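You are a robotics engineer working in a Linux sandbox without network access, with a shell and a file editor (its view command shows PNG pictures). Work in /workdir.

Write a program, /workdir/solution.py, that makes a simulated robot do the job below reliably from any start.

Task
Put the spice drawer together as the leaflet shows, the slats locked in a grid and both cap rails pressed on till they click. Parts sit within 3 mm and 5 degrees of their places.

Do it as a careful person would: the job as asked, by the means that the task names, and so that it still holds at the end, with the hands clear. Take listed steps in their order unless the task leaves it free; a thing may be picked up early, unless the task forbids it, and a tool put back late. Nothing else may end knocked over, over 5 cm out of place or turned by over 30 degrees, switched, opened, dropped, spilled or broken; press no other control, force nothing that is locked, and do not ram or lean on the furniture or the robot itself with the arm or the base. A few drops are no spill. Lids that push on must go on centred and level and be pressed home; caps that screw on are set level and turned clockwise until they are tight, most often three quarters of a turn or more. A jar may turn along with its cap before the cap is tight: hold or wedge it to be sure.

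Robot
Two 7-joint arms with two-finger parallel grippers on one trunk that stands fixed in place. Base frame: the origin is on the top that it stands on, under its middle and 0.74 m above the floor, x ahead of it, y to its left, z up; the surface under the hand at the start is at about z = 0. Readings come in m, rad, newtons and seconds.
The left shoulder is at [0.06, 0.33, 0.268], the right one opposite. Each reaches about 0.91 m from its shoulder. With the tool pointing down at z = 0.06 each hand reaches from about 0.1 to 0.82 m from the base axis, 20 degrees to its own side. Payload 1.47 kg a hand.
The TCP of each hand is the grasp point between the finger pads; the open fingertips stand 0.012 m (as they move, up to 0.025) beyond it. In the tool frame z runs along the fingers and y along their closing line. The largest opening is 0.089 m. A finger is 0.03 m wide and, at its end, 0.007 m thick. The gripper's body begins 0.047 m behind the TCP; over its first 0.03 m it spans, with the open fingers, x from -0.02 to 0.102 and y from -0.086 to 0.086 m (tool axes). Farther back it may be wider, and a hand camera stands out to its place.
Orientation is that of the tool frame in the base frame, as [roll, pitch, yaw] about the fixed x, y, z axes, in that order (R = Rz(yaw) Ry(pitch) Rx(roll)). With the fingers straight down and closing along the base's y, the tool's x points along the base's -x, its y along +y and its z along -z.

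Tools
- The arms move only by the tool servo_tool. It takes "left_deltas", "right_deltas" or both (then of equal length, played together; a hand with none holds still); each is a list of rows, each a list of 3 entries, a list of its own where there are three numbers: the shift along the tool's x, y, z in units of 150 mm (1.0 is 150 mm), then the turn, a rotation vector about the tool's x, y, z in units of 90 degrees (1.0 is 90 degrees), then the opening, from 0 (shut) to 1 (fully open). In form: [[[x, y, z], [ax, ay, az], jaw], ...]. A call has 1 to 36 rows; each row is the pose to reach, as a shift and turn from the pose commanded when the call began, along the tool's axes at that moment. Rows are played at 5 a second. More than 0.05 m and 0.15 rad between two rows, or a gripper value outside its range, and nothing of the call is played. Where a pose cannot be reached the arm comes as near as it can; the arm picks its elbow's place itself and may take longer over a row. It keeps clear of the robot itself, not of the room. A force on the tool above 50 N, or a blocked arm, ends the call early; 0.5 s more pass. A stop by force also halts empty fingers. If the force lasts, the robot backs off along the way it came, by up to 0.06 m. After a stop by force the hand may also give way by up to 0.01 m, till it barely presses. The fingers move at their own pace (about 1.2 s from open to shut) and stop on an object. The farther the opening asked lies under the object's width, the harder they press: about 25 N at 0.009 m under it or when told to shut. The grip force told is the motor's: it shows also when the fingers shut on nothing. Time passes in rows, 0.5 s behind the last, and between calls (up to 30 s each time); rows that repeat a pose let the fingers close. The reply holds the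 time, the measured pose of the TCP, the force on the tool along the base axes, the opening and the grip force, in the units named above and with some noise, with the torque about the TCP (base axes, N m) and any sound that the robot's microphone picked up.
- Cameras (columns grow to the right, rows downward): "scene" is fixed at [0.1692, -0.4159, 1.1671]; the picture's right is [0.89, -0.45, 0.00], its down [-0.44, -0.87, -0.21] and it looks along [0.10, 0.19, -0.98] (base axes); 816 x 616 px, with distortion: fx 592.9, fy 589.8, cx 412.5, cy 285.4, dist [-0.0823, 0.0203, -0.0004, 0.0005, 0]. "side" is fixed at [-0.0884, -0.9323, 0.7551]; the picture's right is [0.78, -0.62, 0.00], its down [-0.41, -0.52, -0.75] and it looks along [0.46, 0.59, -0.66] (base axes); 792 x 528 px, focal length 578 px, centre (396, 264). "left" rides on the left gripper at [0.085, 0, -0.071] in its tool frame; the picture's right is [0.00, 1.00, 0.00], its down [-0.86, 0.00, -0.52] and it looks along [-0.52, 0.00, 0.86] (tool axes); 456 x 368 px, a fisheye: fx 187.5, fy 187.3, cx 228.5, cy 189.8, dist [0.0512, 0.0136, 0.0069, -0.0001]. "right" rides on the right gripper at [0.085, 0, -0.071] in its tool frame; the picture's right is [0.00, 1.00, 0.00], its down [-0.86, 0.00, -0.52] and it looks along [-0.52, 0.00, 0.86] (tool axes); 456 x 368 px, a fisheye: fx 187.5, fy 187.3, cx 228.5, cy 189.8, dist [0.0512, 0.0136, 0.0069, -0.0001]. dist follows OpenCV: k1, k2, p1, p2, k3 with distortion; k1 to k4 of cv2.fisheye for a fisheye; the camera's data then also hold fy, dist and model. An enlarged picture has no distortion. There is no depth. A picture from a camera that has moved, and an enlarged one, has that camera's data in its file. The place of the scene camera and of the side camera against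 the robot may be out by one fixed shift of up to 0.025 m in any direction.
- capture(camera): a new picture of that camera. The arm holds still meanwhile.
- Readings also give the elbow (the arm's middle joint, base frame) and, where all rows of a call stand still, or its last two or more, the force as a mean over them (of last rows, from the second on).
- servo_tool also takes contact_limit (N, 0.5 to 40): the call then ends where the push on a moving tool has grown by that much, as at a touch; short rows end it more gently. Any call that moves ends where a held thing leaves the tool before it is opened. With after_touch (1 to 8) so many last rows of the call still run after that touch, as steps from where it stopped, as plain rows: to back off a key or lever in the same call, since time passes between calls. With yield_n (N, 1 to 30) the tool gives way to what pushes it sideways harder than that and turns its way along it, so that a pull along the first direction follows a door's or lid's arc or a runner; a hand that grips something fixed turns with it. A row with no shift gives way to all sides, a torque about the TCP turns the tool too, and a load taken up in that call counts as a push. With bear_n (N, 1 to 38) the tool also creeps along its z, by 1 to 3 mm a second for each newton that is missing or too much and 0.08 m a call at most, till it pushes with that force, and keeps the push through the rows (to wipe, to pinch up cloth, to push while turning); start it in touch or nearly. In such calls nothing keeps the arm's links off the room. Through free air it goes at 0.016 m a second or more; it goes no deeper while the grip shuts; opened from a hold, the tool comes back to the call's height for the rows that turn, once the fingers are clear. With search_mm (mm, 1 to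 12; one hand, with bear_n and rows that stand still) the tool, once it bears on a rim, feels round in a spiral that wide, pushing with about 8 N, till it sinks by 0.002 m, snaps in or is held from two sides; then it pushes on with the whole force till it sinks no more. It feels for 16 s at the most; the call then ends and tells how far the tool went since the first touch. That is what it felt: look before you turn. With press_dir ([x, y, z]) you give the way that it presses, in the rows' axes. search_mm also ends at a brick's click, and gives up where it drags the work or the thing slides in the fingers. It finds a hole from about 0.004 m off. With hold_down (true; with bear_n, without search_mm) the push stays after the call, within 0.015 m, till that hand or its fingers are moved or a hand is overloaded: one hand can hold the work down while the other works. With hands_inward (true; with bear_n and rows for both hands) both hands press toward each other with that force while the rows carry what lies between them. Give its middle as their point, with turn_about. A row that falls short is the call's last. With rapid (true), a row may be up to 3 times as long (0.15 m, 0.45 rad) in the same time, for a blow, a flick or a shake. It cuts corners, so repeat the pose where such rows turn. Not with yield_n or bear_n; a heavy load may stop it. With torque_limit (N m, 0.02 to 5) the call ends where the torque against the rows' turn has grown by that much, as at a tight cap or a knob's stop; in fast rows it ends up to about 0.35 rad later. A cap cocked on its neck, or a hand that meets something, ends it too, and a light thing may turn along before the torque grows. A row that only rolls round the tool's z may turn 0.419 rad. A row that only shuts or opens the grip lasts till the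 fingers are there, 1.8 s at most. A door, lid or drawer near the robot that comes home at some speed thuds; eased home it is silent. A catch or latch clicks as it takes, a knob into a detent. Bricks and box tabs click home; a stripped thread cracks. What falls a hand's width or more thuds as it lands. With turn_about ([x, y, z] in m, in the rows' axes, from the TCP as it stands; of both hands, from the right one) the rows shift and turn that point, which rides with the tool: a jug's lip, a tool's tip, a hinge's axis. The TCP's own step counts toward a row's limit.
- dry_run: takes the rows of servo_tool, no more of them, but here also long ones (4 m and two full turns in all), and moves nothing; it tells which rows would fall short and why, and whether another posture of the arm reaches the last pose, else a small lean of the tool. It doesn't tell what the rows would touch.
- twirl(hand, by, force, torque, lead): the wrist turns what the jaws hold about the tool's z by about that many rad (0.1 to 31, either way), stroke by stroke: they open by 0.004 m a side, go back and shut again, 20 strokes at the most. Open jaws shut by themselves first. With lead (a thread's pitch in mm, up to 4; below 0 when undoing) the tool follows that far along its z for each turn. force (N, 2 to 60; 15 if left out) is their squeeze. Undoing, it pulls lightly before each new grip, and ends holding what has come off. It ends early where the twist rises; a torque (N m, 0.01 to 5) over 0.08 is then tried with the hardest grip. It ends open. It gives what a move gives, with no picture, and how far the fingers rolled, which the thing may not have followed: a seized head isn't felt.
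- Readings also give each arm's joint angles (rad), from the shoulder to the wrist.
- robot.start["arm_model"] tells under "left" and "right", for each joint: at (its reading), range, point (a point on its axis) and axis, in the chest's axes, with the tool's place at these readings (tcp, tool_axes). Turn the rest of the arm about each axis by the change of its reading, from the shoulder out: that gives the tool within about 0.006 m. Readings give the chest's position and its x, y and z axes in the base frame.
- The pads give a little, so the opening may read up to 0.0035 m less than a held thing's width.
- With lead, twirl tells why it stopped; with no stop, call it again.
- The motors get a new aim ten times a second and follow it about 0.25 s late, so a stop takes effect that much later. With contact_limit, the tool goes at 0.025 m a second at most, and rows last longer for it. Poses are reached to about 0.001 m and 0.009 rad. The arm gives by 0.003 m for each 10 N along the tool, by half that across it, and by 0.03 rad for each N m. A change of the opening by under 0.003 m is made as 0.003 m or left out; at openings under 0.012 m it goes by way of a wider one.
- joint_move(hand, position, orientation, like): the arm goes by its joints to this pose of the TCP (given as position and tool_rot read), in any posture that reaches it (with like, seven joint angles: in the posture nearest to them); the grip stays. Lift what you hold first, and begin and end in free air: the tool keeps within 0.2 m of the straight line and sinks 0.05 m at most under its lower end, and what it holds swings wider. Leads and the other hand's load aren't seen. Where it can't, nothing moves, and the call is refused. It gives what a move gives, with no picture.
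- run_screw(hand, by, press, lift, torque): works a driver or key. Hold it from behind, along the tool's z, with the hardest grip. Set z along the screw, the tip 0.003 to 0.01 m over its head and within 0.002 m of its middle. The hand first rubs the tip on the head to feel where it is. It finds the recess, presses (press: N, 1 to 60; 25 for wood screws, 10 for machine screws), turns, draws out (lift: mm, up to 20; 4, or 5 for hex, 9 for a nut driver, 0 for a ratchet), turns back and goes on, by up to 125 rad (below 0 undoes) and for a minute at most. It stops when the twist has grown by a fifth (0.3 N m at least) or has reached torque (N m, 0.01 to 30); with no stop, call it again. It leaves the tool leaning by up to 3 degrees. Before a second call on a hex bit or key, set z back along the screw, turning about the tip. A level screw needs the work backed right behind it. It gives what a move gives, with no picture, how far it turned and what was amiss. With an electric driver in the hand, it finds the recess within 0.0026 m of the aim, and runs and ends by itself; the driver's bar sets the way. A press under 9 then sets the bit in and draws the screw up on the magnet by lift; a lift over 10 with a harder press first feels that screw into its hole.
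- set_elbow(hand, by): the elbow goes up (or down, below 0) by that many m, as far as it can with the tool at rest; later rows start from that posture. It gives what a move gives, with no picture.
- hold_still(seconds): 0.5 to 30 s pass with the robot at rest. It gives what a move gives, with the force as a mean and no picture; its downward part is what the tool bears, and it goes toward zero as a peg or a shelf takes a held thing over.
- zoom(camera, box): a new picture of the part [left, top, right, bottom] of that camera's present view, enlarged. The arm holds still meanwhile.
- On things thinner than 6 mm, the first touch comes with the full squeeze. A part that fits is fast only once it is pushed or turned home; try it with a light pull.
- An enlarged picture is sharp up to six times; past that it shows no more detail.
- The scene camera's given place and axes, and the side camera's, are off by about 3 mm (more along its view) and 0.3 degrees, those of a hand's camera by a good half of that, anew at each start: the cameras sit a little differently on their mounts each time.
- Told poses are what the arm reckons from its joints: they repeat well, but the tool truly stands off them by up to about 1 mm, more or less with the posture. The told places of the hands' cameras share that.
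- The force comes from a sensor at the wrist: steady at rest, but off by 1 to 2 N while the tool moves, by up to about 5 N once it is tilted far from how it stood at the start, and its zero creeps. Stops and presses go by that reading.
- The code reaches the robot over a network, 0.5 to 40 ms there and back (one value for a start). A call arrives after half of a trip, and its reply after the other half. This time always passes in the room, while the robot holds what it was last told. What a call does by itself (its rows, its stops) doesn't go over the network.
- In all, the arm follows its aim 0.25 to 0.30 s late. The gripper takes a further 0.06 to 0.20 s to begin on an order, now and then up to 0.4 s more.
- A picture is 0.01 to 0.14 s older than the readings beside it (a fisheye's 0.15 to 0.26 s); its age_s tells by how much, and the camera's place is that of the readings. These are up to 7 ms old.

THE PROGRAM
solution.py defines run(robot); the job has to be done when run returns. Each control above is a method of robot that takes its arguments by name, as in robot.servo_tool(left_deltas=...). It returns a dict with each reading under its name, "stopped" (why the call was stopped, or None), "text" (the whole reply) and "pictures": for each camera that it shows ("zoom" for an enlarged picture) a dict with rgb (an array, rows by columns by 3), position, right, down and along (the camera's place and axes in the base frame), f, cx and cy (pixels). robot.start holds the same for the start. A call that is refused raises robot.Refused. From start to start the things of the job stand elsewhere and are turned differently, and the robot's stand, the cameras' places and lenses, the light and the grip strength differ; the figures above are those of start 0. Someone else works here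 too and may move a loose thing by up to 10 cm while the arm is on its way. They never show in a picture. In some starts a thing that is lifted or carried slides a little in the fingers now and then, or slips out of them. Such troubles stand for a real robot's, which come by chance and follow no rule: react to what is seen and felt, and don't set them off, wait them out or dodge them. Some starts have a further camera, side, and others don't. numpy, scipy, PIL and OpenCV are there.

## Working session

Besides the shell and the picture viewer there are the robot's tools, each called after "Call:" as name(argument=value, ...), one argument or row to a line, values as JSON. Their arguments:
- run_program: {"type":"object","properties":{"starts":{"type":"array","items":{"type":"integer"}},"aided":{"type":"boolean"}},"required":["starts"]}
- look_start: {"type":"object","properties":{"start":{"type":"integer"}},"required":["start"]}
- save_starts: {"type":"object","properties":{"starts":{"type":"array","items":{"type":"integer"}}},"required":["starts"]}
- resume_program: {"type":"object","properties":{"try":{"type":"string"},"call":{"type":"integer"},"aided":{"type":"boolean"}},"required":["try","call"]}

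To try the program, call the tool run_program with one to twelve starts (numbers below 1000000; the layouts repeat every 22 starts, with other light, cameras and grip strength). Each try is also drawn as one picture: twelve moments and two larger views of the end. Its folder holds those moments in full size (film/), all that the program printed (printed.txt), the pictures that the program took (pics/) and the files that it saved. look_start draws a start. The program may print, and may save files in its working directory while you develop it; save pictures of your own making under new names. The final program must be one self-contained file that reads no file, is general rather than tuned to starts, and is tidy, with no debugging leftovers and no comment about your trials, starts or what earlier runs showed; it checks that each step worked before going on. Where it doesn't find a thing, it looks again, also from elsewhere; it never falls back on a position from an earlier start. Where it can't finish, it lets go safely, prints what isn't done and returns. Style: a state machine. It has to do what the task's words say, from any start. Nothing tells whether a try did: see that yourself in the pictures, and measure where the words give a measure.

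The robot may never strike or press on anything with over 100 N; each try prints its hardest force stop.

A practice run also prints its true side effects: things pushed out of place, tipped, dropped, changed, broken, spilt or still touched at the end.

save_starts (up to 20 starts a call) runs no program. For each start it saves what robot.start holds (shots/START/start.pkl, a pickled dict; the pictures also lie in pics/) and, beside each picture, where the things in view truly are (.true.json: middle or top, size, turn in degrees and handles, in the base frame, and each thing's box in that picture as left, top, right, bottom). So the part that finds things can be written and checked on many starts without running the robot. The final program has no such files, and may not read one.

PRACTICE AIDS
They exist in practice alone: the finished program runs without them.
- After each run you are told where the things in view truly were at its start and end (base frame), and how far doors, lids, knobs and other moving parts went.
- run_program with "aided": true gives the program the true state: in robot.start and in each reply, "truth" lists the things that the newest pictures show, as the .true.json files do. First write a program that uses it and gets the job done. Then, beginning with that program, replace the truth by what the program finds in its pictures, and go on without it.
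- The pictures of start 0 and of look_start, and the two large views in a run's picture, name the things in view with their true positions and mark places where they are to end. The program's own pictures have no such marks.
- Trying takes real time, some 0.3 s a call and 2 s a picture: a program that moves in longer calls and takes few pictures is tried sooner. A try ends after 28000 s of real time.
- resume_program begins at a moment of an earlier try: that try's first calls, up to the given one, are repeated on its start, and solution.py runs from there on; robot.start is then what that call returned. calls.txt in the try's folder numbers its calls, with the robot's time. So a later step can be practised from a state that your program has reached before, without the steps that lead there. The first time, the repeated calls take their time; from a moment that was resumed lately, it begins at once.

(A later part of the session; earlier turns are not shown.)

```bash
cd /workdir && ls -la . src runs | head -80
```

```text
.:
total 84
drwxr-xr-x  8 agent agent  4096 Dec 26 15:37 .
drwxr-xr-x 22 root  root   4096 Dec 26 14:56 ..
-rw-r--r--  1 agent agent  4048 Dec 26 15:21 aided.py
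-rw-r--r--  1 agent agent  1224 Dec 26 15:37 collect.py
-rw-r--r--  1 agent agent  1562 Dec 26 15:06 kin.py
-rw-r--r--  1 agent agent  3326 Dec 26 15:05 lib.py
drwxr-xr-x  2 agent agent  4096 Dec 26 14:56 pics
drwxr-xr-x 37 agent agent  4096 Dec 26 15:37 runs
drwxr-xr-x 24 agent agent  4096 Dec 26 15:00 shots
-rw-r--r--  1 agent agent 28199 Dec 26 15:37 solution.py
drwxr-xr-x  2 agent agent  4096 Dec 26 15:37 src
drwxr-xr-x  3 agent agent  4096 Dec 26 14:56 start0
drwxr-xr-x  2 agent agent  4096 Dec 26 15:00 v
-rw-r--r--  1 agent agent  2281 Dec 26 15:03 view.py

runs:
total 148
drwxr-xr-x 37 agent agent 4096 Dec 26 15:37 .
drwxr-xr-x  8 agent agent 4096 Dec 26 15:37 ..
drwxr-xr-x  3 agent agent 4096 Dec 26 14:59 002_start1
drwxr-xr-x  4 agent agent 4096 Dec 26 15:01 004_start0
drwxr-xr-x  4 agent agent 4096 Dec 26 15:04 005_start0
drwxr-xr-x  4 agent agent 4096 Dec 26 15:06 006_start0
drwxr-xr-x  4 agent agent 4096 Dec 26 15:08 007_start0
drwxr-xr-x  4 agent agent 4096 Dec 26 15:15 008_start0
drwxr-xr-x  4 agent agent 4096 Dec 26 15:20 009_start1
drwxr-xr-x  4 agent agent 4096 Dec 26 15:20 009_start10
drwxr-xr-x  4 agent agent 4096 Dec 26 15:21 009_start2
drwxr-xr-x  4 agent agent 4096 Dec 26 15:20 009_start3
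drwxr-xr-x  4 agent agent 4096 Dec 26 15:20 009_start4
drwxr-xr-x  4 agent agent 4096 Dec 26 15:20 009_start5
drwxr-xr-x  4 agent agent 4096 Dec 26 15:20 009_start6
drwxr-xr-x  4 agent agent 4096 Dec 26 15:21 009_start7
drwxr-xr-x  4 agent agent 4096 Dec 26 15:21 009_start8
drwxr-xr-x  4 agent agent 4096 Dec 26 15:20 009_start9
drwxr-xr-x  4 agent agent 4096 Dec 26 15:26 010_start11
drwxr-xr-x  4 agent agent 4096 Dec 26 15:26 010_start12
drwxr-xr-x  4 agent agent 4096 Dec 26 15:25 010_start13
drwxr-xr-x  4 agent agent 4096 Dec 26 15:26 010_start14
drwxr-xr-x  4 agent agent 4096 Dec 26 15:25 010_start15
drwxr-xr-x  4 agent agent 4096 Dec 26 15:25 010_start16
drwxr-xr-x  4 agent agent 4096 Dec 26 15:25 010_start17
drwxr-xr-x  4 agent agent 4096 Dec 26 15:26 010_start18
drwxr-xr-x  4 agent agent 4096 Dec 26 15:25 010_start19
drwxr-xr-x  4 agent agent 4096 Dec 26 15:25 010_start20
drwxr-xr-x  4 agent agent 4096 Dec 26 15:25 010_start21
drwxr-xr-x  4 agent agent 4096 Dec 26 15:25 010_start27
drwxr-xr-x  4 agent agent 4096 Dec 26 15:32 011_start3
drwxr-xr-x  4 agent agent 4096 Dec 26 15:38 012_start0
drwxr-xr-x  4 agent agent 4096 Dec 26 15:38 012_start16
drwxr-xr-x  4 agent agent 4096 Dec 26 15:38 012_start19
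drwxr-xr-x  4 agent agent 4096 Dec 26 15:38 012_start21
drwxr-xr-x  4 agent agent 4096 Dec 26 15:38 012_start3
drwxr-xr-x  4 agent agent 4096 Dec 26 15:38 012_start8

src:
total 44
drwxr-xr-x 2 agent agent 4096 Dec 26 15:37 .
drwxr-xr-x 8 agent agent 4096 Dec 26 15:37 ..
-rw-r--r-- 1 agent agent 6184 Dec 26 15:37 a_geometry.py
-rw-r--r-- 1 agent agent 4286 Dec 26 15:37 b_shapes.py
-rw-r--r-- 1 agent agent 9258 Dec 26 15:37 c_vision.py
-rw-r--r-- 1 agent agent 7247 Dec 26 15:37 e_arm.py
```

```bash
cd /workdir && cat src/a_geometry.py src/b_shapes.py
```

```text
"""Assembles the spice drawer: back, front, three short slats, two long slats, two cap rails.

Things are found by fitting their edge models to the hands' pictures. Lengths are in metres
unless a name or a docstring says mm; a pose is a 4 x 4 matrix in the base frame.
"""
import itertools

import cv2
import numpy as np
from scipy.spatial.transform import Rotation

MM = 0.001
PI = np.pi


# ---------------------------------------------------------------- poses and boxes

def pose_of(position=(0, 0, 0), turn=(0, 0, 0)):
    """The pose at a position, turned by a rotation vector."""
    pose = np.eye(4)
    pose[:3, :3] = Rotation.from_rotvec(turn).as_matrix()
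    pose[:3, 3] = position
    return pose


def inverse(pose):
    return np.linalg.inv(pose)


def apply(pose, points):
    return np.asarray(points, float) @ pose[:3, :3].T + pose[:3, 3]


def raised(pose, height):
    return pose_of((0, 0, height)) @ pose


def turn_between(a, b):
    """The rotation vector, in a's axes, that turns pose a into pose b."""
    return Rotation.from_matrix(a[:3, :3].T @ b[:3, :3]).as_rotvec()


def angle_between(a, b):
    return np.linalg.norm(turn_between(a, b))


def distance(a, b):
    return np.linalg.norm(a[:3, 3] - b[:3, 3])


def blend(a, b, share):
    pose = a @ pose_of(turn=share * turn_between(a, b))
    pose[:3, 3] += share * (b[:3, 3] - a[:3, 3])
    return pose


def heading(pose):
    return np.arctan2(pose[1, 0], pose[0, 0])


def levelled(pose):
    return pose_of(pose[:3, 3], (0, 0, heading(pose)))


def unit(vectors):
    return vectors / np.maximum(np.linalg.norm(vectors, axis=-1, keepdims=True), 1e-12)


def box(x, y, z):
    """A box from its three ranges in mm."""
    return np.sort(np.array([x, y, z], float), axis=1).T * MM


class Solid:
    """Boxes placed in the base frame: their middles, axes (as columns) and half sizes."""

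    def __init__(self, *placed):
        middles, axes, halves = [np.zeros((0, 3))], [np.zeros((0, 3, 3))], [np.zeros((0, 3))]
        for pose, boxes in placed:
            middles.append(apply(pose, boxes.mean(axis=1)))
            axes.append(np.broadcast_to(pose[:3, :3], (len(boxes), 3, 3)))
            halves.append((boxes[:, 1] - boxes[:, 0]) / 2)
        self.middles, self.axes, self.halves = map(np.concatenate, (middles, axes, halves))

    def first_hit(self, origin, rays):
        """For each ray, the multiple of it at which it enters the solid (inf if it misses)."""
        nearest = np.full(len(rays), np.inf)
        for middle, axes, half in zip(self.middles, self.axes, self.halves):
            start, way = (origin - middle) @ axes, rays @ axes
            way[np.abs(way) < 1e-12] = 1e-12
            centre, span = -start / way, half / np.abs(way)
            enter, leave = (centre - span).max(axis=1), (centre + span).min(axis=1)
            nearest = np.where((enter < leave) & (leave > 0), np.minimum(nearest, enter), nearest)
        return nearest

    def gap(self, other):
        """The least gap to another solid by separating axes; below zero where they overlap."""
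        between = other.middles[None] - self.middles[:, None]
        reach = np.linalg.norm(self.halves, axis=1)[:, None] + np.linalg.norm(other.halves, axis=1)
        i, j = np.nonzero(np.linalg.norm(between, axis=2) < reach + 0.05)
        if len(i) == 0:
            return 0.05
        a, b = self.axes[i].transpose(0, 2, 1), other.axes[j].transpose(0, 2, 1)
        normals = np.concatenate([a, b, np.cross(a[:, :, None], b[:, None]).reshape(-1, 9, 3)], 1)
        usable = np.linalg.norm(normals, axis=2) > 1e-3
        normals = unit(normals)
        gaps = (np.abs(normals @ between[i, j, :, None])
                - np.abs(normals @ self.axes[i]) @ self.halves[i, :, None]
                - np.abs(normals @ other.axes[j]) @ other.halves[j, :, None])[..., 0]
        return min(0.05, np.where(usable, gaps, -np.inf).max(axis=1).min())


class Shape:
    """A rigid shape made of boxes, with points along its edges.

    x runs along its length, z up from its foot. core is the box that is gripped and whose
    long edges anchor a search; bulk holds boxes that take room but show no useful edges.
    """

    def __init__(self, name, boxes, core, bulk=(), spacing=4):
        self.name, self.core = name, core
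        self.boxes = np.array(list(boxes) + list(bulk))
        self.low, self.high = self.boxes[:, 0].min(axis=0), self.boxes[:, 1].max(axis=0)
        self.middle = (self.low + self.high) / 2
        self.corners = np.array([corner for low, high in self.boxes
                                 for corner in itertools.product(*zip(low, high))])
        found = [self._edge(low, high, axis, sides, spacing * MM)
                 for low, high in boxes for axis in range(3)
                 for sides in itertools.product((-1, 1), repeat=2)]
        self.points, self.tangents, self.outward, self.convex = map(np.concatenate, zip(*found))

    def _edge(self, low, high, axis, sides, spacing):
        """Points on one edge of a box, where the shape as a whole has a corner."""
        length = high[axis] - low[axis]
        count = int(round(length / spacing)) if length > 3.5 * MM else 0
        across = np.delete(np.eye(3), axis, axis=0)
        points = np.tile(np.where(np.array(sides) @ across > 0, high, low), (count, 1))
        points[:, axis] = low[axis] + length * (np.arange(count) + 0.5) / max(count, 1)
        quadrants = np.array([(1, 1), (1, -1), (-1, 1), (-1, -1)]) @ across
        probes = (points[:, None] + 0.2 * MM * quadrants)[:, :, None]
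        filled = ((probes > self.boxes[:, 0]) & (probes < self.boxes[:, 1])).all(axis=3).any(axis=2)
        outward = np.sign(-(filled @ quadrants))
        keep = filled.sum(axis=1) % 2 == 1
        return (points[keep], np.tile(np.eye(3)[axis], (keep.sum(), 1)), outward[keep],
                filled.sum(axis=1)[keep] == 1)


class Thing:
    """A shape at a pose."""

    def __init__(self, shape, pose):
        self.shape, self.pose = shape, pose

    @property
    def middle(self):
        return apply(self.pose, self.shape.middle)

    @property
    def placed(self):
        return self.pose, self.shape.boxes


# ---------------------------------------------------------------- the kit and the gripper (mm)

PANEL_AT = 105.0
SHORT_AT = (-67.5, 0.0, 67.5)
LONG_AT = (33.5, -33.5)
WALL_AT = 138.0
FLOOR_TOP, WALL_TOP, RAIL_FOOT = 8.0, 90.0, 79.0
LEAD_IN = 1.3


def between_slots(ends, slots, widen=0.0):
    """The ranges that are left between two ends by slots, each given as (middle, width)."""
    cuts = [middle + side * (width / 2 + widen) for middle, width in slots for side in (-1, 1)]
    cuts = sorted(cuts + list(ends))
    return list(zip(cuts[::2], cuts[1::2]))


def slotted(half_length, slots, y, root, mouth):
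    """A strip from height root to height mouth, cut by slots that widen at the mouth."""
    ends, neck = (-half_length, half_length), mouth - 3 * np.sign(mouth - root)
    return ([box(x, y, (root, neck)) for x in between_slots(ends, slots)]
            + [box(x, y, (neck, mouth)) for x in between_slots(ends, slots, LEAD_IN)])


def frame_shape():
    grooves = [(side * PANEL_AT, 13) for side in (-1, 1)] + [(x, 7) for x in LONG_AT]
    boxes, runners = [box((-120, 120), (-144, 144), (2, FLOOR_TOP))], []
    for side in (-1, 1):
        boxes += [box((-120, 120), (137 * side, 144 * side), (FLOOR_TOP, WALL_TOP))]
        boxes += slotted(120, grooves, (132 * side, 137 * side), FLOOR_TOP, WALL_TOP)
        runners += [box((-112, 112), (144 * side, 150 * side), (25, 60))]
    return Shape("frame", boxes, box((-120, 120), (-144, 144), (2, WALL_TOP)), runners, spacing=6)


def rack_shape(name, ends, slots):
    """Two combs that run along x, with the slots that hold the parts."""
    boxes = [box(x, (38 * side, 62 * side), z) for side in (-1, 1) for x, z in
             [(ends, (0, 5))] + [(tooth, (5, 23)) for tooth in between_slots(ends, slots)]]
    return Shape(name, boxes, box(ends, (-62, 62), (0, 23)), spacing=6)


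SHORT_SLOTS = [(y, 7) for y in SHORT_AT]
PANEL = [box((-136, 136), (-6, 2), (0, 70))] + slotted(136, SHORT_SLOTS, (2, 6), 0, 70)
FACE = box((-155, 155), (-32, -18), (0, 100))

FRAME = frame_shape()
BACK = Shape("back panel", PANEL, box((-136, 136), (-6, 6), (0, 70)))
FRONT = Shape("front", PANEL + [FACE, box((-110, 110), (-18, -6), (0, 64))], FACE,
              [box((-12, 12), (-50, -32), (38, 62))])
SHORT = Shape("short slat", [box((-101.5, 101.5), (-3, 3), (0, 27))]
              + slotted(101.5, [(x, 7) for x in LONG_AT], (-3, 3), 27, 54),
              box((-101.5, 101.5), (-3, 3), (0, 54)))
LONG = Shape("long slat", [box((-136, 136), (-3, 3), (27, 54))]
             + slotted(136, SHORT_SLOTS, (-3, 3), 27, 0), box((-136, 136), (-3, 3), (0, 54)))
RAIL = Shape("cap rail", [box((-120, 120), (-9, 9), (11, 14))]
             + [box((-120, 120), (6.2 * side, 9 * side), (0, 11)) for side in (-1, 1)],
             box((-120, 120), (-9, 9), (0, 14)))
BAR = box((-80, 80), (-4, 4), (0, 21))
BATTEN = Shape("batten", [BAR], BAR)
RACKS = (rack_shape("rack", (-100, 100), [(-73, 13), (-20, 7), (28, 7), (76, 7)]),
         rack_shape("rack", (-86, 86), [(-44, 39), (13, 7), (61, 7)]))
TABLE = np.array([box((-500, 1200), (-1200, 1200), (-100, 0))])

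FULL_OPENING = 0.089
CAMERA = np.array([[0, -0.855, -0.519, 0.085], [1, 0, 0, 0], [0, -0.519, 0.855, -0.071], [0, 0, 0, 1]])


def tip_reach(opening):
    """How far the fingertips stand beyond the TCP at an opening."""
    return np.interp(opening / MM, (0, 27, 55, 72, 89), (25, 24, 20.5, 17, 11.5)) * MM


def finger_boxes(opening):
    half, tip = opening / MM / 2, tip_reach(opening) / MM
    knuckle = 55 + 0.75 * half
    return np.array([piece for side in (-1, 1) for piece in (
        box((-15.5, 15.5), (side * half, side * (half + 7)), (tip - 9, tip)),
        box((-15.5, 15.5), (side * half, side * (half + 13)), (tip - 40, tip - 9)),
        box((-15, 15), (side * (half + 3), side * (half + 24)), (tip - 72, tip - 38)),
        box((-9, 9), (side * (half + 10), side * knuckle), (tip - 100, tip - 54)))])


PALM = np.array([box((-26, 26), (-53, 53), (-100, -47)), box((-38, 38), (-53, 53), (-190, -100))])
HOUSING = np.array([box((26, 111), (-17, 17), (-130, -66)), box((-65, -26), (-20, 20), (-125, -80)),
                    box((-60, 60), (-60, 60), (-300, -190))])


def hand_boxes(opening):
    return np.concatenate([finger_boxes(opening), PALM, HOUSING])
```

```bash
cd /workdir && cat src/c_vision.py src/e_arm.py collect.py
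```

```text
# ---------------------------------------------------------------- pictures and edge fitting

EDGE_CONTRAST = 0.025
TURN_BINS = 16


class View:
    """An enlarged picture of a hand's camera; it follows that camera's calibration."""

    def __init__(self, picture, arm):
        self.arm = arm
        self.told = np.eye(4)
        self.told[:3] = np.column_stack([picture[k] for k in ("right", "down", "along", "position")])
        self.told[:3, :3] = Rotation.from_matrix(self.told[:3, :3]).as_matrix()
        self.focal, self.centre = picture["f"], np.array([picture["cx"], picture["cy"]]) - 0.5
        self.image = np.log(picture["rgb"].astype(np.float32) + 20)
        self.size = np.array(self.image.shape[1::-1])
        self.gripper = arm.pose, np.concatenate([finger_boxes(arm.width), PALM])

    @property
    def pose(self):
        return self.told @ self.arm.mount

    def project(self, points):
        """Pixels and depths of points of the base frame."""
        pose = self.pose
        local = (points - pose[:3, 3]) @ pose[:3, :3]
        depth = np.maximum(local[..., 2], 1e-3)
        return self.centre + self.focal * local[..., :2] / depth[..., None], depth

    def rays(self, pixels):
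        """The rays through pixels, of depth one."""
        flat = (pixels - self.centre) / self.focal
        return np.concatenate([flat, np.ones_like(flat[..., :1])], axis=-1) @ self.pose[:3, :3].T

    def inside(self, pixels, margin=4):
        return ((pixels > margin) & (pixels < self.size - 1 - margin)).all(axis=-1)

    def visible(self, thing, others):
        """Indices of the thing's edge points that this view shows."""
        shape, eye = thing.shape, self.pose[:3, 3]
        points = apply(thing.pose, shape.points + 0.25 * MM * shape.outward)
        rays = points - eye
        sideways = np.abs((unit(rays) * (shape.tangents @ thing.pose[:3, :3].T)).sum(axis=1)) < 0.95
        chosen = np.nonzero(self.inside(self.project(points)[0]) & sideways)[0]
        own = Solid(thing.placed).first_hit(eye, rays[chosen])
        hit = Solid(self.gripper, *[other.placed for other in others]).first_hit(eye, rays[chosen])
        return chosen[(own > 1) & (hit > 1 - 2 * MM / np.linalg.norm(rays[chosen], axis=1))]

    def edges_near(self, pixels, along, stretch, reach, count=4):
        """Offsets (px, along the normal) and strengths (0 to 1) of the edges near each pixel."""
        normal = along[:, ::-1] * (-1, 1)
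        steps = np.arange(-reach - 3, reach + 4)
        sweep = np.linspace(-0.5, 0.5, 7)[:, None] * (stretch[:, None] * along)[:, None]
        grid = pixels[:, None, None] + steps[:, None, None] * normal[:, None, None] + sweep[:, None]
        grid = grid.reshape(len(pixels), -1, 2).astype(np.float32)
        strip = cv2.remap(self.image, grid, None, cv2.INTER_LINEAR, borderMode=cv2.BORDER_REPLICATE)
        strip = strip.reshape(len(pixels), len(steps), -1, 3).mean(axis=2)
        slope = (2 * (strip[:, 3:-1] - strip[:, 1:-3]) + strip[:, 4:] - strip[:, :-4]) / 8
        slope = np.sqrt((slope ** 2).mean(axis=2))
        before, here, after = slope[:, :-2], slope[:, 1:-1], slope[:, 2:]
        peak = (here >= before) & (here > after)
        offset = steps[3:-3] + 0.5 * (before - after) / np.minimum(before - 2 * here + after, -1e-9)
        strength = np.where(peak, here ** 2 / (here ** 2 + EDGE_CONTRAST ** 2), 0)
        best = np.argsort(-strength * (1 - 0.3 * np.abs(steps[3:-3]) / reach), axis=1)[:, :count]
        return (np.take_along_axis(np.where(peak, offset, 0), best, 1),
                np.take_along_axis(strength, best, 1))


class Match:
    """A thing's visible edge points, each with the edges that the views show near it.

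    Offsets are in metres at the point's depth. A step is a shift and a turn of the thing in its
    own axes, about the pivot; slopes tells how a step moves each point across its edge.
    """

    def __init__(self, thing, views, others, spread, pivot):
        shape, turn = thing.shape, thing.pose[:3, :3]
        rows = [(np.zeros((0, 6)), np.zeros((0, 4)), np.zeros((0, 4)), np.zeros(0),
                 np.zeros(0, int), np.zeros(0, int))]
        for number, view in enumerate(views):
            index = view.visible(thing, others)
            if len(index) == 0:
                continue
            points = apply(thing.pose, shape.points[index])
            pixels, depth = view.project(points)
            ahead = view.project(points + 3 * MM * shape.tangents[index] @ turn.T)[0] - pixels
            along, pixel_size = unit(ahead), depth / view.focal
            normal = along[:, ::-1] * (-1, 1)
            lean = -((pixels - view.centre) * normal).sum(axis=1) / view.focal
            across = np.column_stack([normal, lean]) @ view.pose[:3, :3].T @ turn
            slopes = np.hstack([across, np.cross(shape.points[index] - pivot, across)])
            reach = (2.5 * np.linalg.norm(slopes * spread, axis=1) + MM) / pixel_size
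            stretch = np.clip(np.linalg.norm(ahead, axis=1), 4, 14)
            offsets, strengths = view.edges_near(pixels, along, stretch,
                                                 int(np.clip(reach.max(), 4, 90)))
            rows.append((slopes, offsets * pixel_size[:, None], strengths,
                         np.hypot(0.3 * MM, 0.6 * pixel_size), index, np.full(len(index), number)))
        (self.slopes, self.offsets, self.strengths, self.blur, self.index,
         self.view) = map(np.concatenate, zip(*rows))
        self.crosswise = shape.tangents[self.index, 0] == 0

    def agreement(self, steps, slack):
        """How well each point meets each of its edges after a step, or after each of many."""
        miss = self.offsets - (steps @ self.slopes.T)[..., None]
        return self.strengths * np.exp(-0.5 * miss ** 2 / (self.blur ** 2 + slack ** 2)[:, None])

    def best_of(self, steps, slack, cost):
        scores = np.concatenate([self.agreement(chunk, slack).max(axis=2).sum(axis=1) for chunk in
                                 np.array_split(steps, 1 + len(steps) * len(self.blur) // 200000)])
        return steps[np.argmax(scores - cost(steps))]

    def pull(self, step, slack):
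        """Each point's wanted offset and its weight, for a least squares step."""
        agreement = self.agreement(step, slack)
        best = agreement.argmax(axis=1)[:, None]
        weight = np.take_along_axis(agreement, best, 1)[:, 0] / (self.blur ** 2 + slack ** 2)
        return np.take_along_axis(self.offsets, best, 1)[:, 0], weight


class Fit:
    """The pose of a thing that agrees best with the views, within a spread about its pose.

    spread holds the doubt in the shift along and the turn about the thing's own axes. support
    is the share of its visible edges that the views show; doubt is what is left of the spread.
    """

    def __init__(self, thing, views, others, spread, slack=0.0, pivot=None):
        spread = np.asarray(spread, float)
        pivot = thing.shape.middle if pivot is None else pivot
        self.pose, self.support, self.end_support, self.seen = thing.pose, 0.0, 0.0, 0
        self.doubt, taken = spread, np.zeros(6)
        for narrowing in (1.0, 0.3, 0.0):
            self.match = Match(Thing(thing.shape, self.pose), views, others, narrowing * spread, pivot)
            if len(self.match.blur) < 10:
                return
            step = self._search(spread, taken, slack) if narrowing == 1 else np.zeros(6)
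            step = self._polish(step, spread, taken, slack)
            taken += step
            self.pose = self.pose @ pose_of(pivot + step[:3], step[3:]) @ pose_of(-pivot)
        agreement = self.match.agreement(step, slack).max(axis=1)
        ends = agreement[self.match.crosswise]
        self.support, self.seen = agreement.mean(), len(agreement)
        self.end_support = ends.sum() / max(len(ends), 4)

    def _search(self, spread, taken, slack):
        """A step found by ever closer random trials and by scans along each axis."""
        def cost(steps):
            return 0.5 * ((steps / spread) ** 2).sum(axis=1)

        match, random, step = self.match, np.random.default_rng(0), np.zeros(6)
        size = np.median(np.linalg.norm(match.slopes * spread, axis=1))
        for scale, count in ((1.2, 600), (0.4, 200), (0.15, 100)):
            trials = np.vstack([step, step + scale * spread * random.normal(size=(count, 6))])
            step = match.best_of(trials, np.hypot(slack, 0.15 * scale * size), cost)
        step = self._polish(step, spread, taken, np.hypot(slack, 0.1 * size))
        for axis in range(6):
            trials = np.tile(step, (62, 1))
            trials[1:, axis] = np.linspace(-2.5, 2.5, 61) * spread[axis]
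            step = match.best_of(trials, np.hypot(slack, 0.04 * size), cost)
        return step

    def _polish(self, step, spread, taken, slack):
        slopes = self.match.slopes
        for _ in range(6):
            wanted, weight = self.match.pull(step, slack)
            weighted = 0.2 * slopes.T * weight
            stiffness = weighted @ slopes + np.diag(spread ** -2.0)
            step = np.linalg.solve(stiffness, weighted @ wanted - taken / spread ** 2)
        self.doubt = np.sqrt(np.diag(np.linalg.inv(stiffness)))
        return step


# ---------------------------------------------------------------- the arms

HAND_DOWN = np.diag([-1.0, 1.0, -1.0, 1.0])
FOLDED_REACH = 0.205


def hand_pose(position, yaw):
    """The tool pointing down; at yaw 0 its camera is on the side of the base's -x."""
    return pose_of(position, (0, 0, yaw)) @ HAND_DOWN


class Arm:
    """One arm: its last readings, the pose it was last sent to (aim), and its camera."""

    def __init__(self, robot, name):
        self.robot, self.name = robot, name
        self.shoulder = np.array(robot.start["arm_model"][name]["point"][0][:2])
        self.side = np.sign(self.shoulder[1])
        self.mount = np.eye(4)
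        self.read(robot.start)
        self.aim, self.opening = self.pose, min(self.width, FULL_OPENING)

    def read(self, reply):
        self.pose = pose_of(reply[self.name + "_position"])
        self.pose[:3, :3] = Rotation.from_euler("xyz", reply[self.name + "_tool_rot"]).as_matrix()
        self.width = reply[self.name + "_grip_width"]
        self.force = np.array(reply[self.name + "_contact_force"])
        self.torque = np.array(reply[self.name + "_torque"])
        self.stopped, self.text = reply["stopped"] or "", reply["text"]

    def rows(self, path):
        back = inverse(self.aim)
        return {self.name + "_deltas": [
            [list((back @ pose)[:3, 3] / 0.15), list(turn_between(self.aim, pose) / (PI / 2)),
             float(self.opening / FULL_OPENING)] for pose in path]}

    def play(self, path, **options):
        """Goes through the poses of a path; tells whether the tool got to its end."""
        for first in range(0, len(path), 36):
            piece = path[first:first + 36]
            self.read(self.robot.servo_tool(**self.rows(piece), **options))
            give = 0.0004 * np.linalg.norm(self.force)
            if self.stopped or (distance(self.pose, piece[-1]) > 0.005 + give
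                                or angle_between(self.pose, piece[-1]) > 0.06):
                self.aim = self.pose
                return False
            self.aim = piece[-1]
        return True

    def line(self, start, goal, step):
        count = int(np.ceil(max(distance(start, goal) / step, angle_between(start, goal) / 0.13, 1)))
        return [blend(start, goal, (k + 1) / count) for k in range(count)]

    def glide(self, goal, step=0.03, **options):
        return self.play(self.line(self.aim, goal, step) + [goal], **options)

    def grip(self, opening):
        self.opening = opening
        self.play([self.aim])
        self.play([self.aim] * 2)

    def bearing(self, position):
        offset = position[:2] - self.shoulder
        return np.arctan2(offset[1], offset[0])

    def split(self, pose):
        """A pose as the wrist's turn (0 to 2 pi, with its stops at both ends), yaw and lean."""
        x, y, z, w = Rotation.from_matrix((pose @ HAND_DOWN)[:3, :3]).as_quat()
        bearing = self.bearing(pose[:3, 3])
        wrist = (2 * np.arctan2(z, w) - bearing) % (2 * PI)
        return wrist, bearing + wrist, turn_between(hand_pose((0, 0, 0), bearing + wrist), pose)

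    def sweep(self, start, goal, step):
        """A path that turns the way the wrist allows and stays off the arm's own foot."""
        (_, yaw_a, lean_a), (_, yaw_b, lean_b) = self.split(start), self.split(goal)
        turn = np.hypot(yaw_b - yaw_a, np.linalg.norm(lean_b - lean_a))
        count = int(np.ceil(max(1.15 * distance(start, goal) / step, turn / 0.12, 1)))
        nearest = min(FOLDED_REACH, *[np.linalg.norm(p[:2, 3] - self.shoulder) for p in (start, goal)])
        path = []
        for share in np.arange(1, count + 1) / count:
            position = start[:3, 3] + share * (goal[:3, 3] - start[:3, 3])
            offset = position[:2] - self.shoulder
            position[:2] = self.shoulder + unit(offset) * max(np.linalg.norm(offset), nearest)
            path.append(hand_pose(position, yaw_a + share * (yaw_b - yaw_a))
                        @ pose_of(turn=lean_a + share * (lean_b - lean_a)))
        return path

    def route(self, goal, height, step=0.035):
        """A path up to a height, across, and down to the goal."""
        start = raised(self.aim, max(0, height - self.aim[2, 3]))
        above = raised(goal, max(0, height - goal[2, 3]))
        return (self.line(self.aim, start, step) + self.sweep(start, above, step)
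                + self.line(above, goal, step) + [goal])

    def can_follow(self, path):
        picks = np.unique(np.linspace(0, len(path) - 1, 36).round().astype(int))
        try:
            return "every row is in reach" in self.robot.dry_run(
                **self.rows([path[k] for k in picks]))["text"]
        except self.robot.Refused:
            return False

    def straighten(self):
        """Brings the elbow back over the line from the shoulder to the tool."""
        bearing, (wrist, _, _) = self.bearing(self.aim[:3, 3]), self.split(self.aim)
        like = [-self.side * bearing, -0.4, 0, 2.2, 0, 1.2, self.side * (wrist - PI)]
        try:
            self.read(self.robot.joint_move(
                hand=self.name, position=list(self.aim[:3, 3]), like=[float(v) for v in like],
                orientation=list(Rotation.from_matrix(self.aim[:3, :3]).as_euler("xyz"))))
        except self.robot.Refused:
            return
        if self.stopped:
            self.aim = self.pose

    def settle(self, goal, points, within):
        """Corrects the tool till points that ride with it stand within a distance of the goal's."""
        for _ in range(8):
            miss = apply(self.pose, points) - apply(goal, points)
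            if np.linalg.norm(miss * (1, 1, 0.4), axis=1).max() < within:
                return True
            self.aim = pose_of(0.7 * miss.mean(axis=0)) @ blend(self.aim, self.aim, 0)
            twist = turn_between(self.pose, goal)[2]
            self.aim = self.aim @ pose_of(turn=(0, 0, -0.3 * twist))
            nudge = [goal @ pose_of(turn=(0, 0, 0.012 * np.sign(twist)))] * int(abs(twist) > 0.003)
            if not self.play(nudge + [goal] * 2):
                break
        return False

    def look(self, points, margin=0.012):
        """An enlarged picture that holds the points, as far as the camera sees them."""
        local = apply(inverse(self.pose @ CAMERA), points)
        off_axis = np.arctan2(np.linalg.norm(local[:, :2], axis=1), local[:, 2])
        lens = self.robot.start["pictures"][self.name]
        radius = off_axis * np.polyval([*lens["dist"][::-1], 1], np.minimum(off_axis, 1.2) ** 2)
        pixels = (lens["cx"], lens["cy"]) + lens["f"] * radius[:, None] * unit(local[:, :2])
        size = np.array(lens["rgb"].shape[1::-1])
        pixels = np.clip(pixels, (0.14 * size[0], 0), (0.86 * size[0], 0.84 * size[1]))
        pad = lens["f"] * margin / np.linalg.norm(local, axis=1).min()
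        low, high = pixels.min(axis=0) - pad, pixels.max(axis=0) + pad
        half = np.maximum((high - low) / 2, 38)
        middle = np.clip((low + high) / 2, half, size - half)
        window = np.clip(np.concatenate([middle - half, middle + half]), 0, np.tile(size, 2))
        reply = self.robot.zoom(camera=self.name, box=[int(v) for v in window])
        return View(reply["pictures"]["zoom"], self)


import pickle
def run(robot):
    arms = [Arm(robot, 'left'), Arm(robot, 'right')]
    L, R = arms
    data = []
    def keep(tag, v):
        data.append(dict(tag=tag, arm=v.arm.name, told=v.told, focal=v.focal, centre=v.centre, rgb=np.round(np.exp(v.image)-20).astype(np.uint8), gripper=v.gripper))
    def park(a):
        a.play(a.route(hand_pose((0.3, a.shoulder[1]+a.side*0.12, 0.33), PI), 0.33)); a.straighten()
    for a in arms: a.opening = FULL_OPENING
    park(R); park(L)
    for a, ys in ((L, (0.36, 0.2, 0.04, -0.12)), (R, (-0.68, -0.54, -0.40, -0.26))):
        for k, y in enumerate(ys):
            ok = a.play(a.route(hand_pose((0.27+0.09*(k%2), y, 0.33), PI), 0.33))
            for s in (-1, 1):
                keep('survey', a.look([(x, y+s*d, 0.03) for x in (0.14, 0.54) for d in (-0.05, 0.3)], 0))
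        top = [(0.315+x, -0.18+y, z) for x in (-0.12,0.12) for y in (-0.144,0.144) for z in (0.01,0.09)]
        for yaw in (PI/2, PI, 1.5*PI, 1.9*PI if a is R else 0.1*PI):
            p = hand_pose((0.315, -0.18, 0.24), yaw)
            ok = a.play(a.route(p, 0.24) + [p])
            keep('calib', a.look(top))
        park(a)
    print(L.text[-300:])
    pickle.dump(data, open('data.pkl', 'wb'))
```

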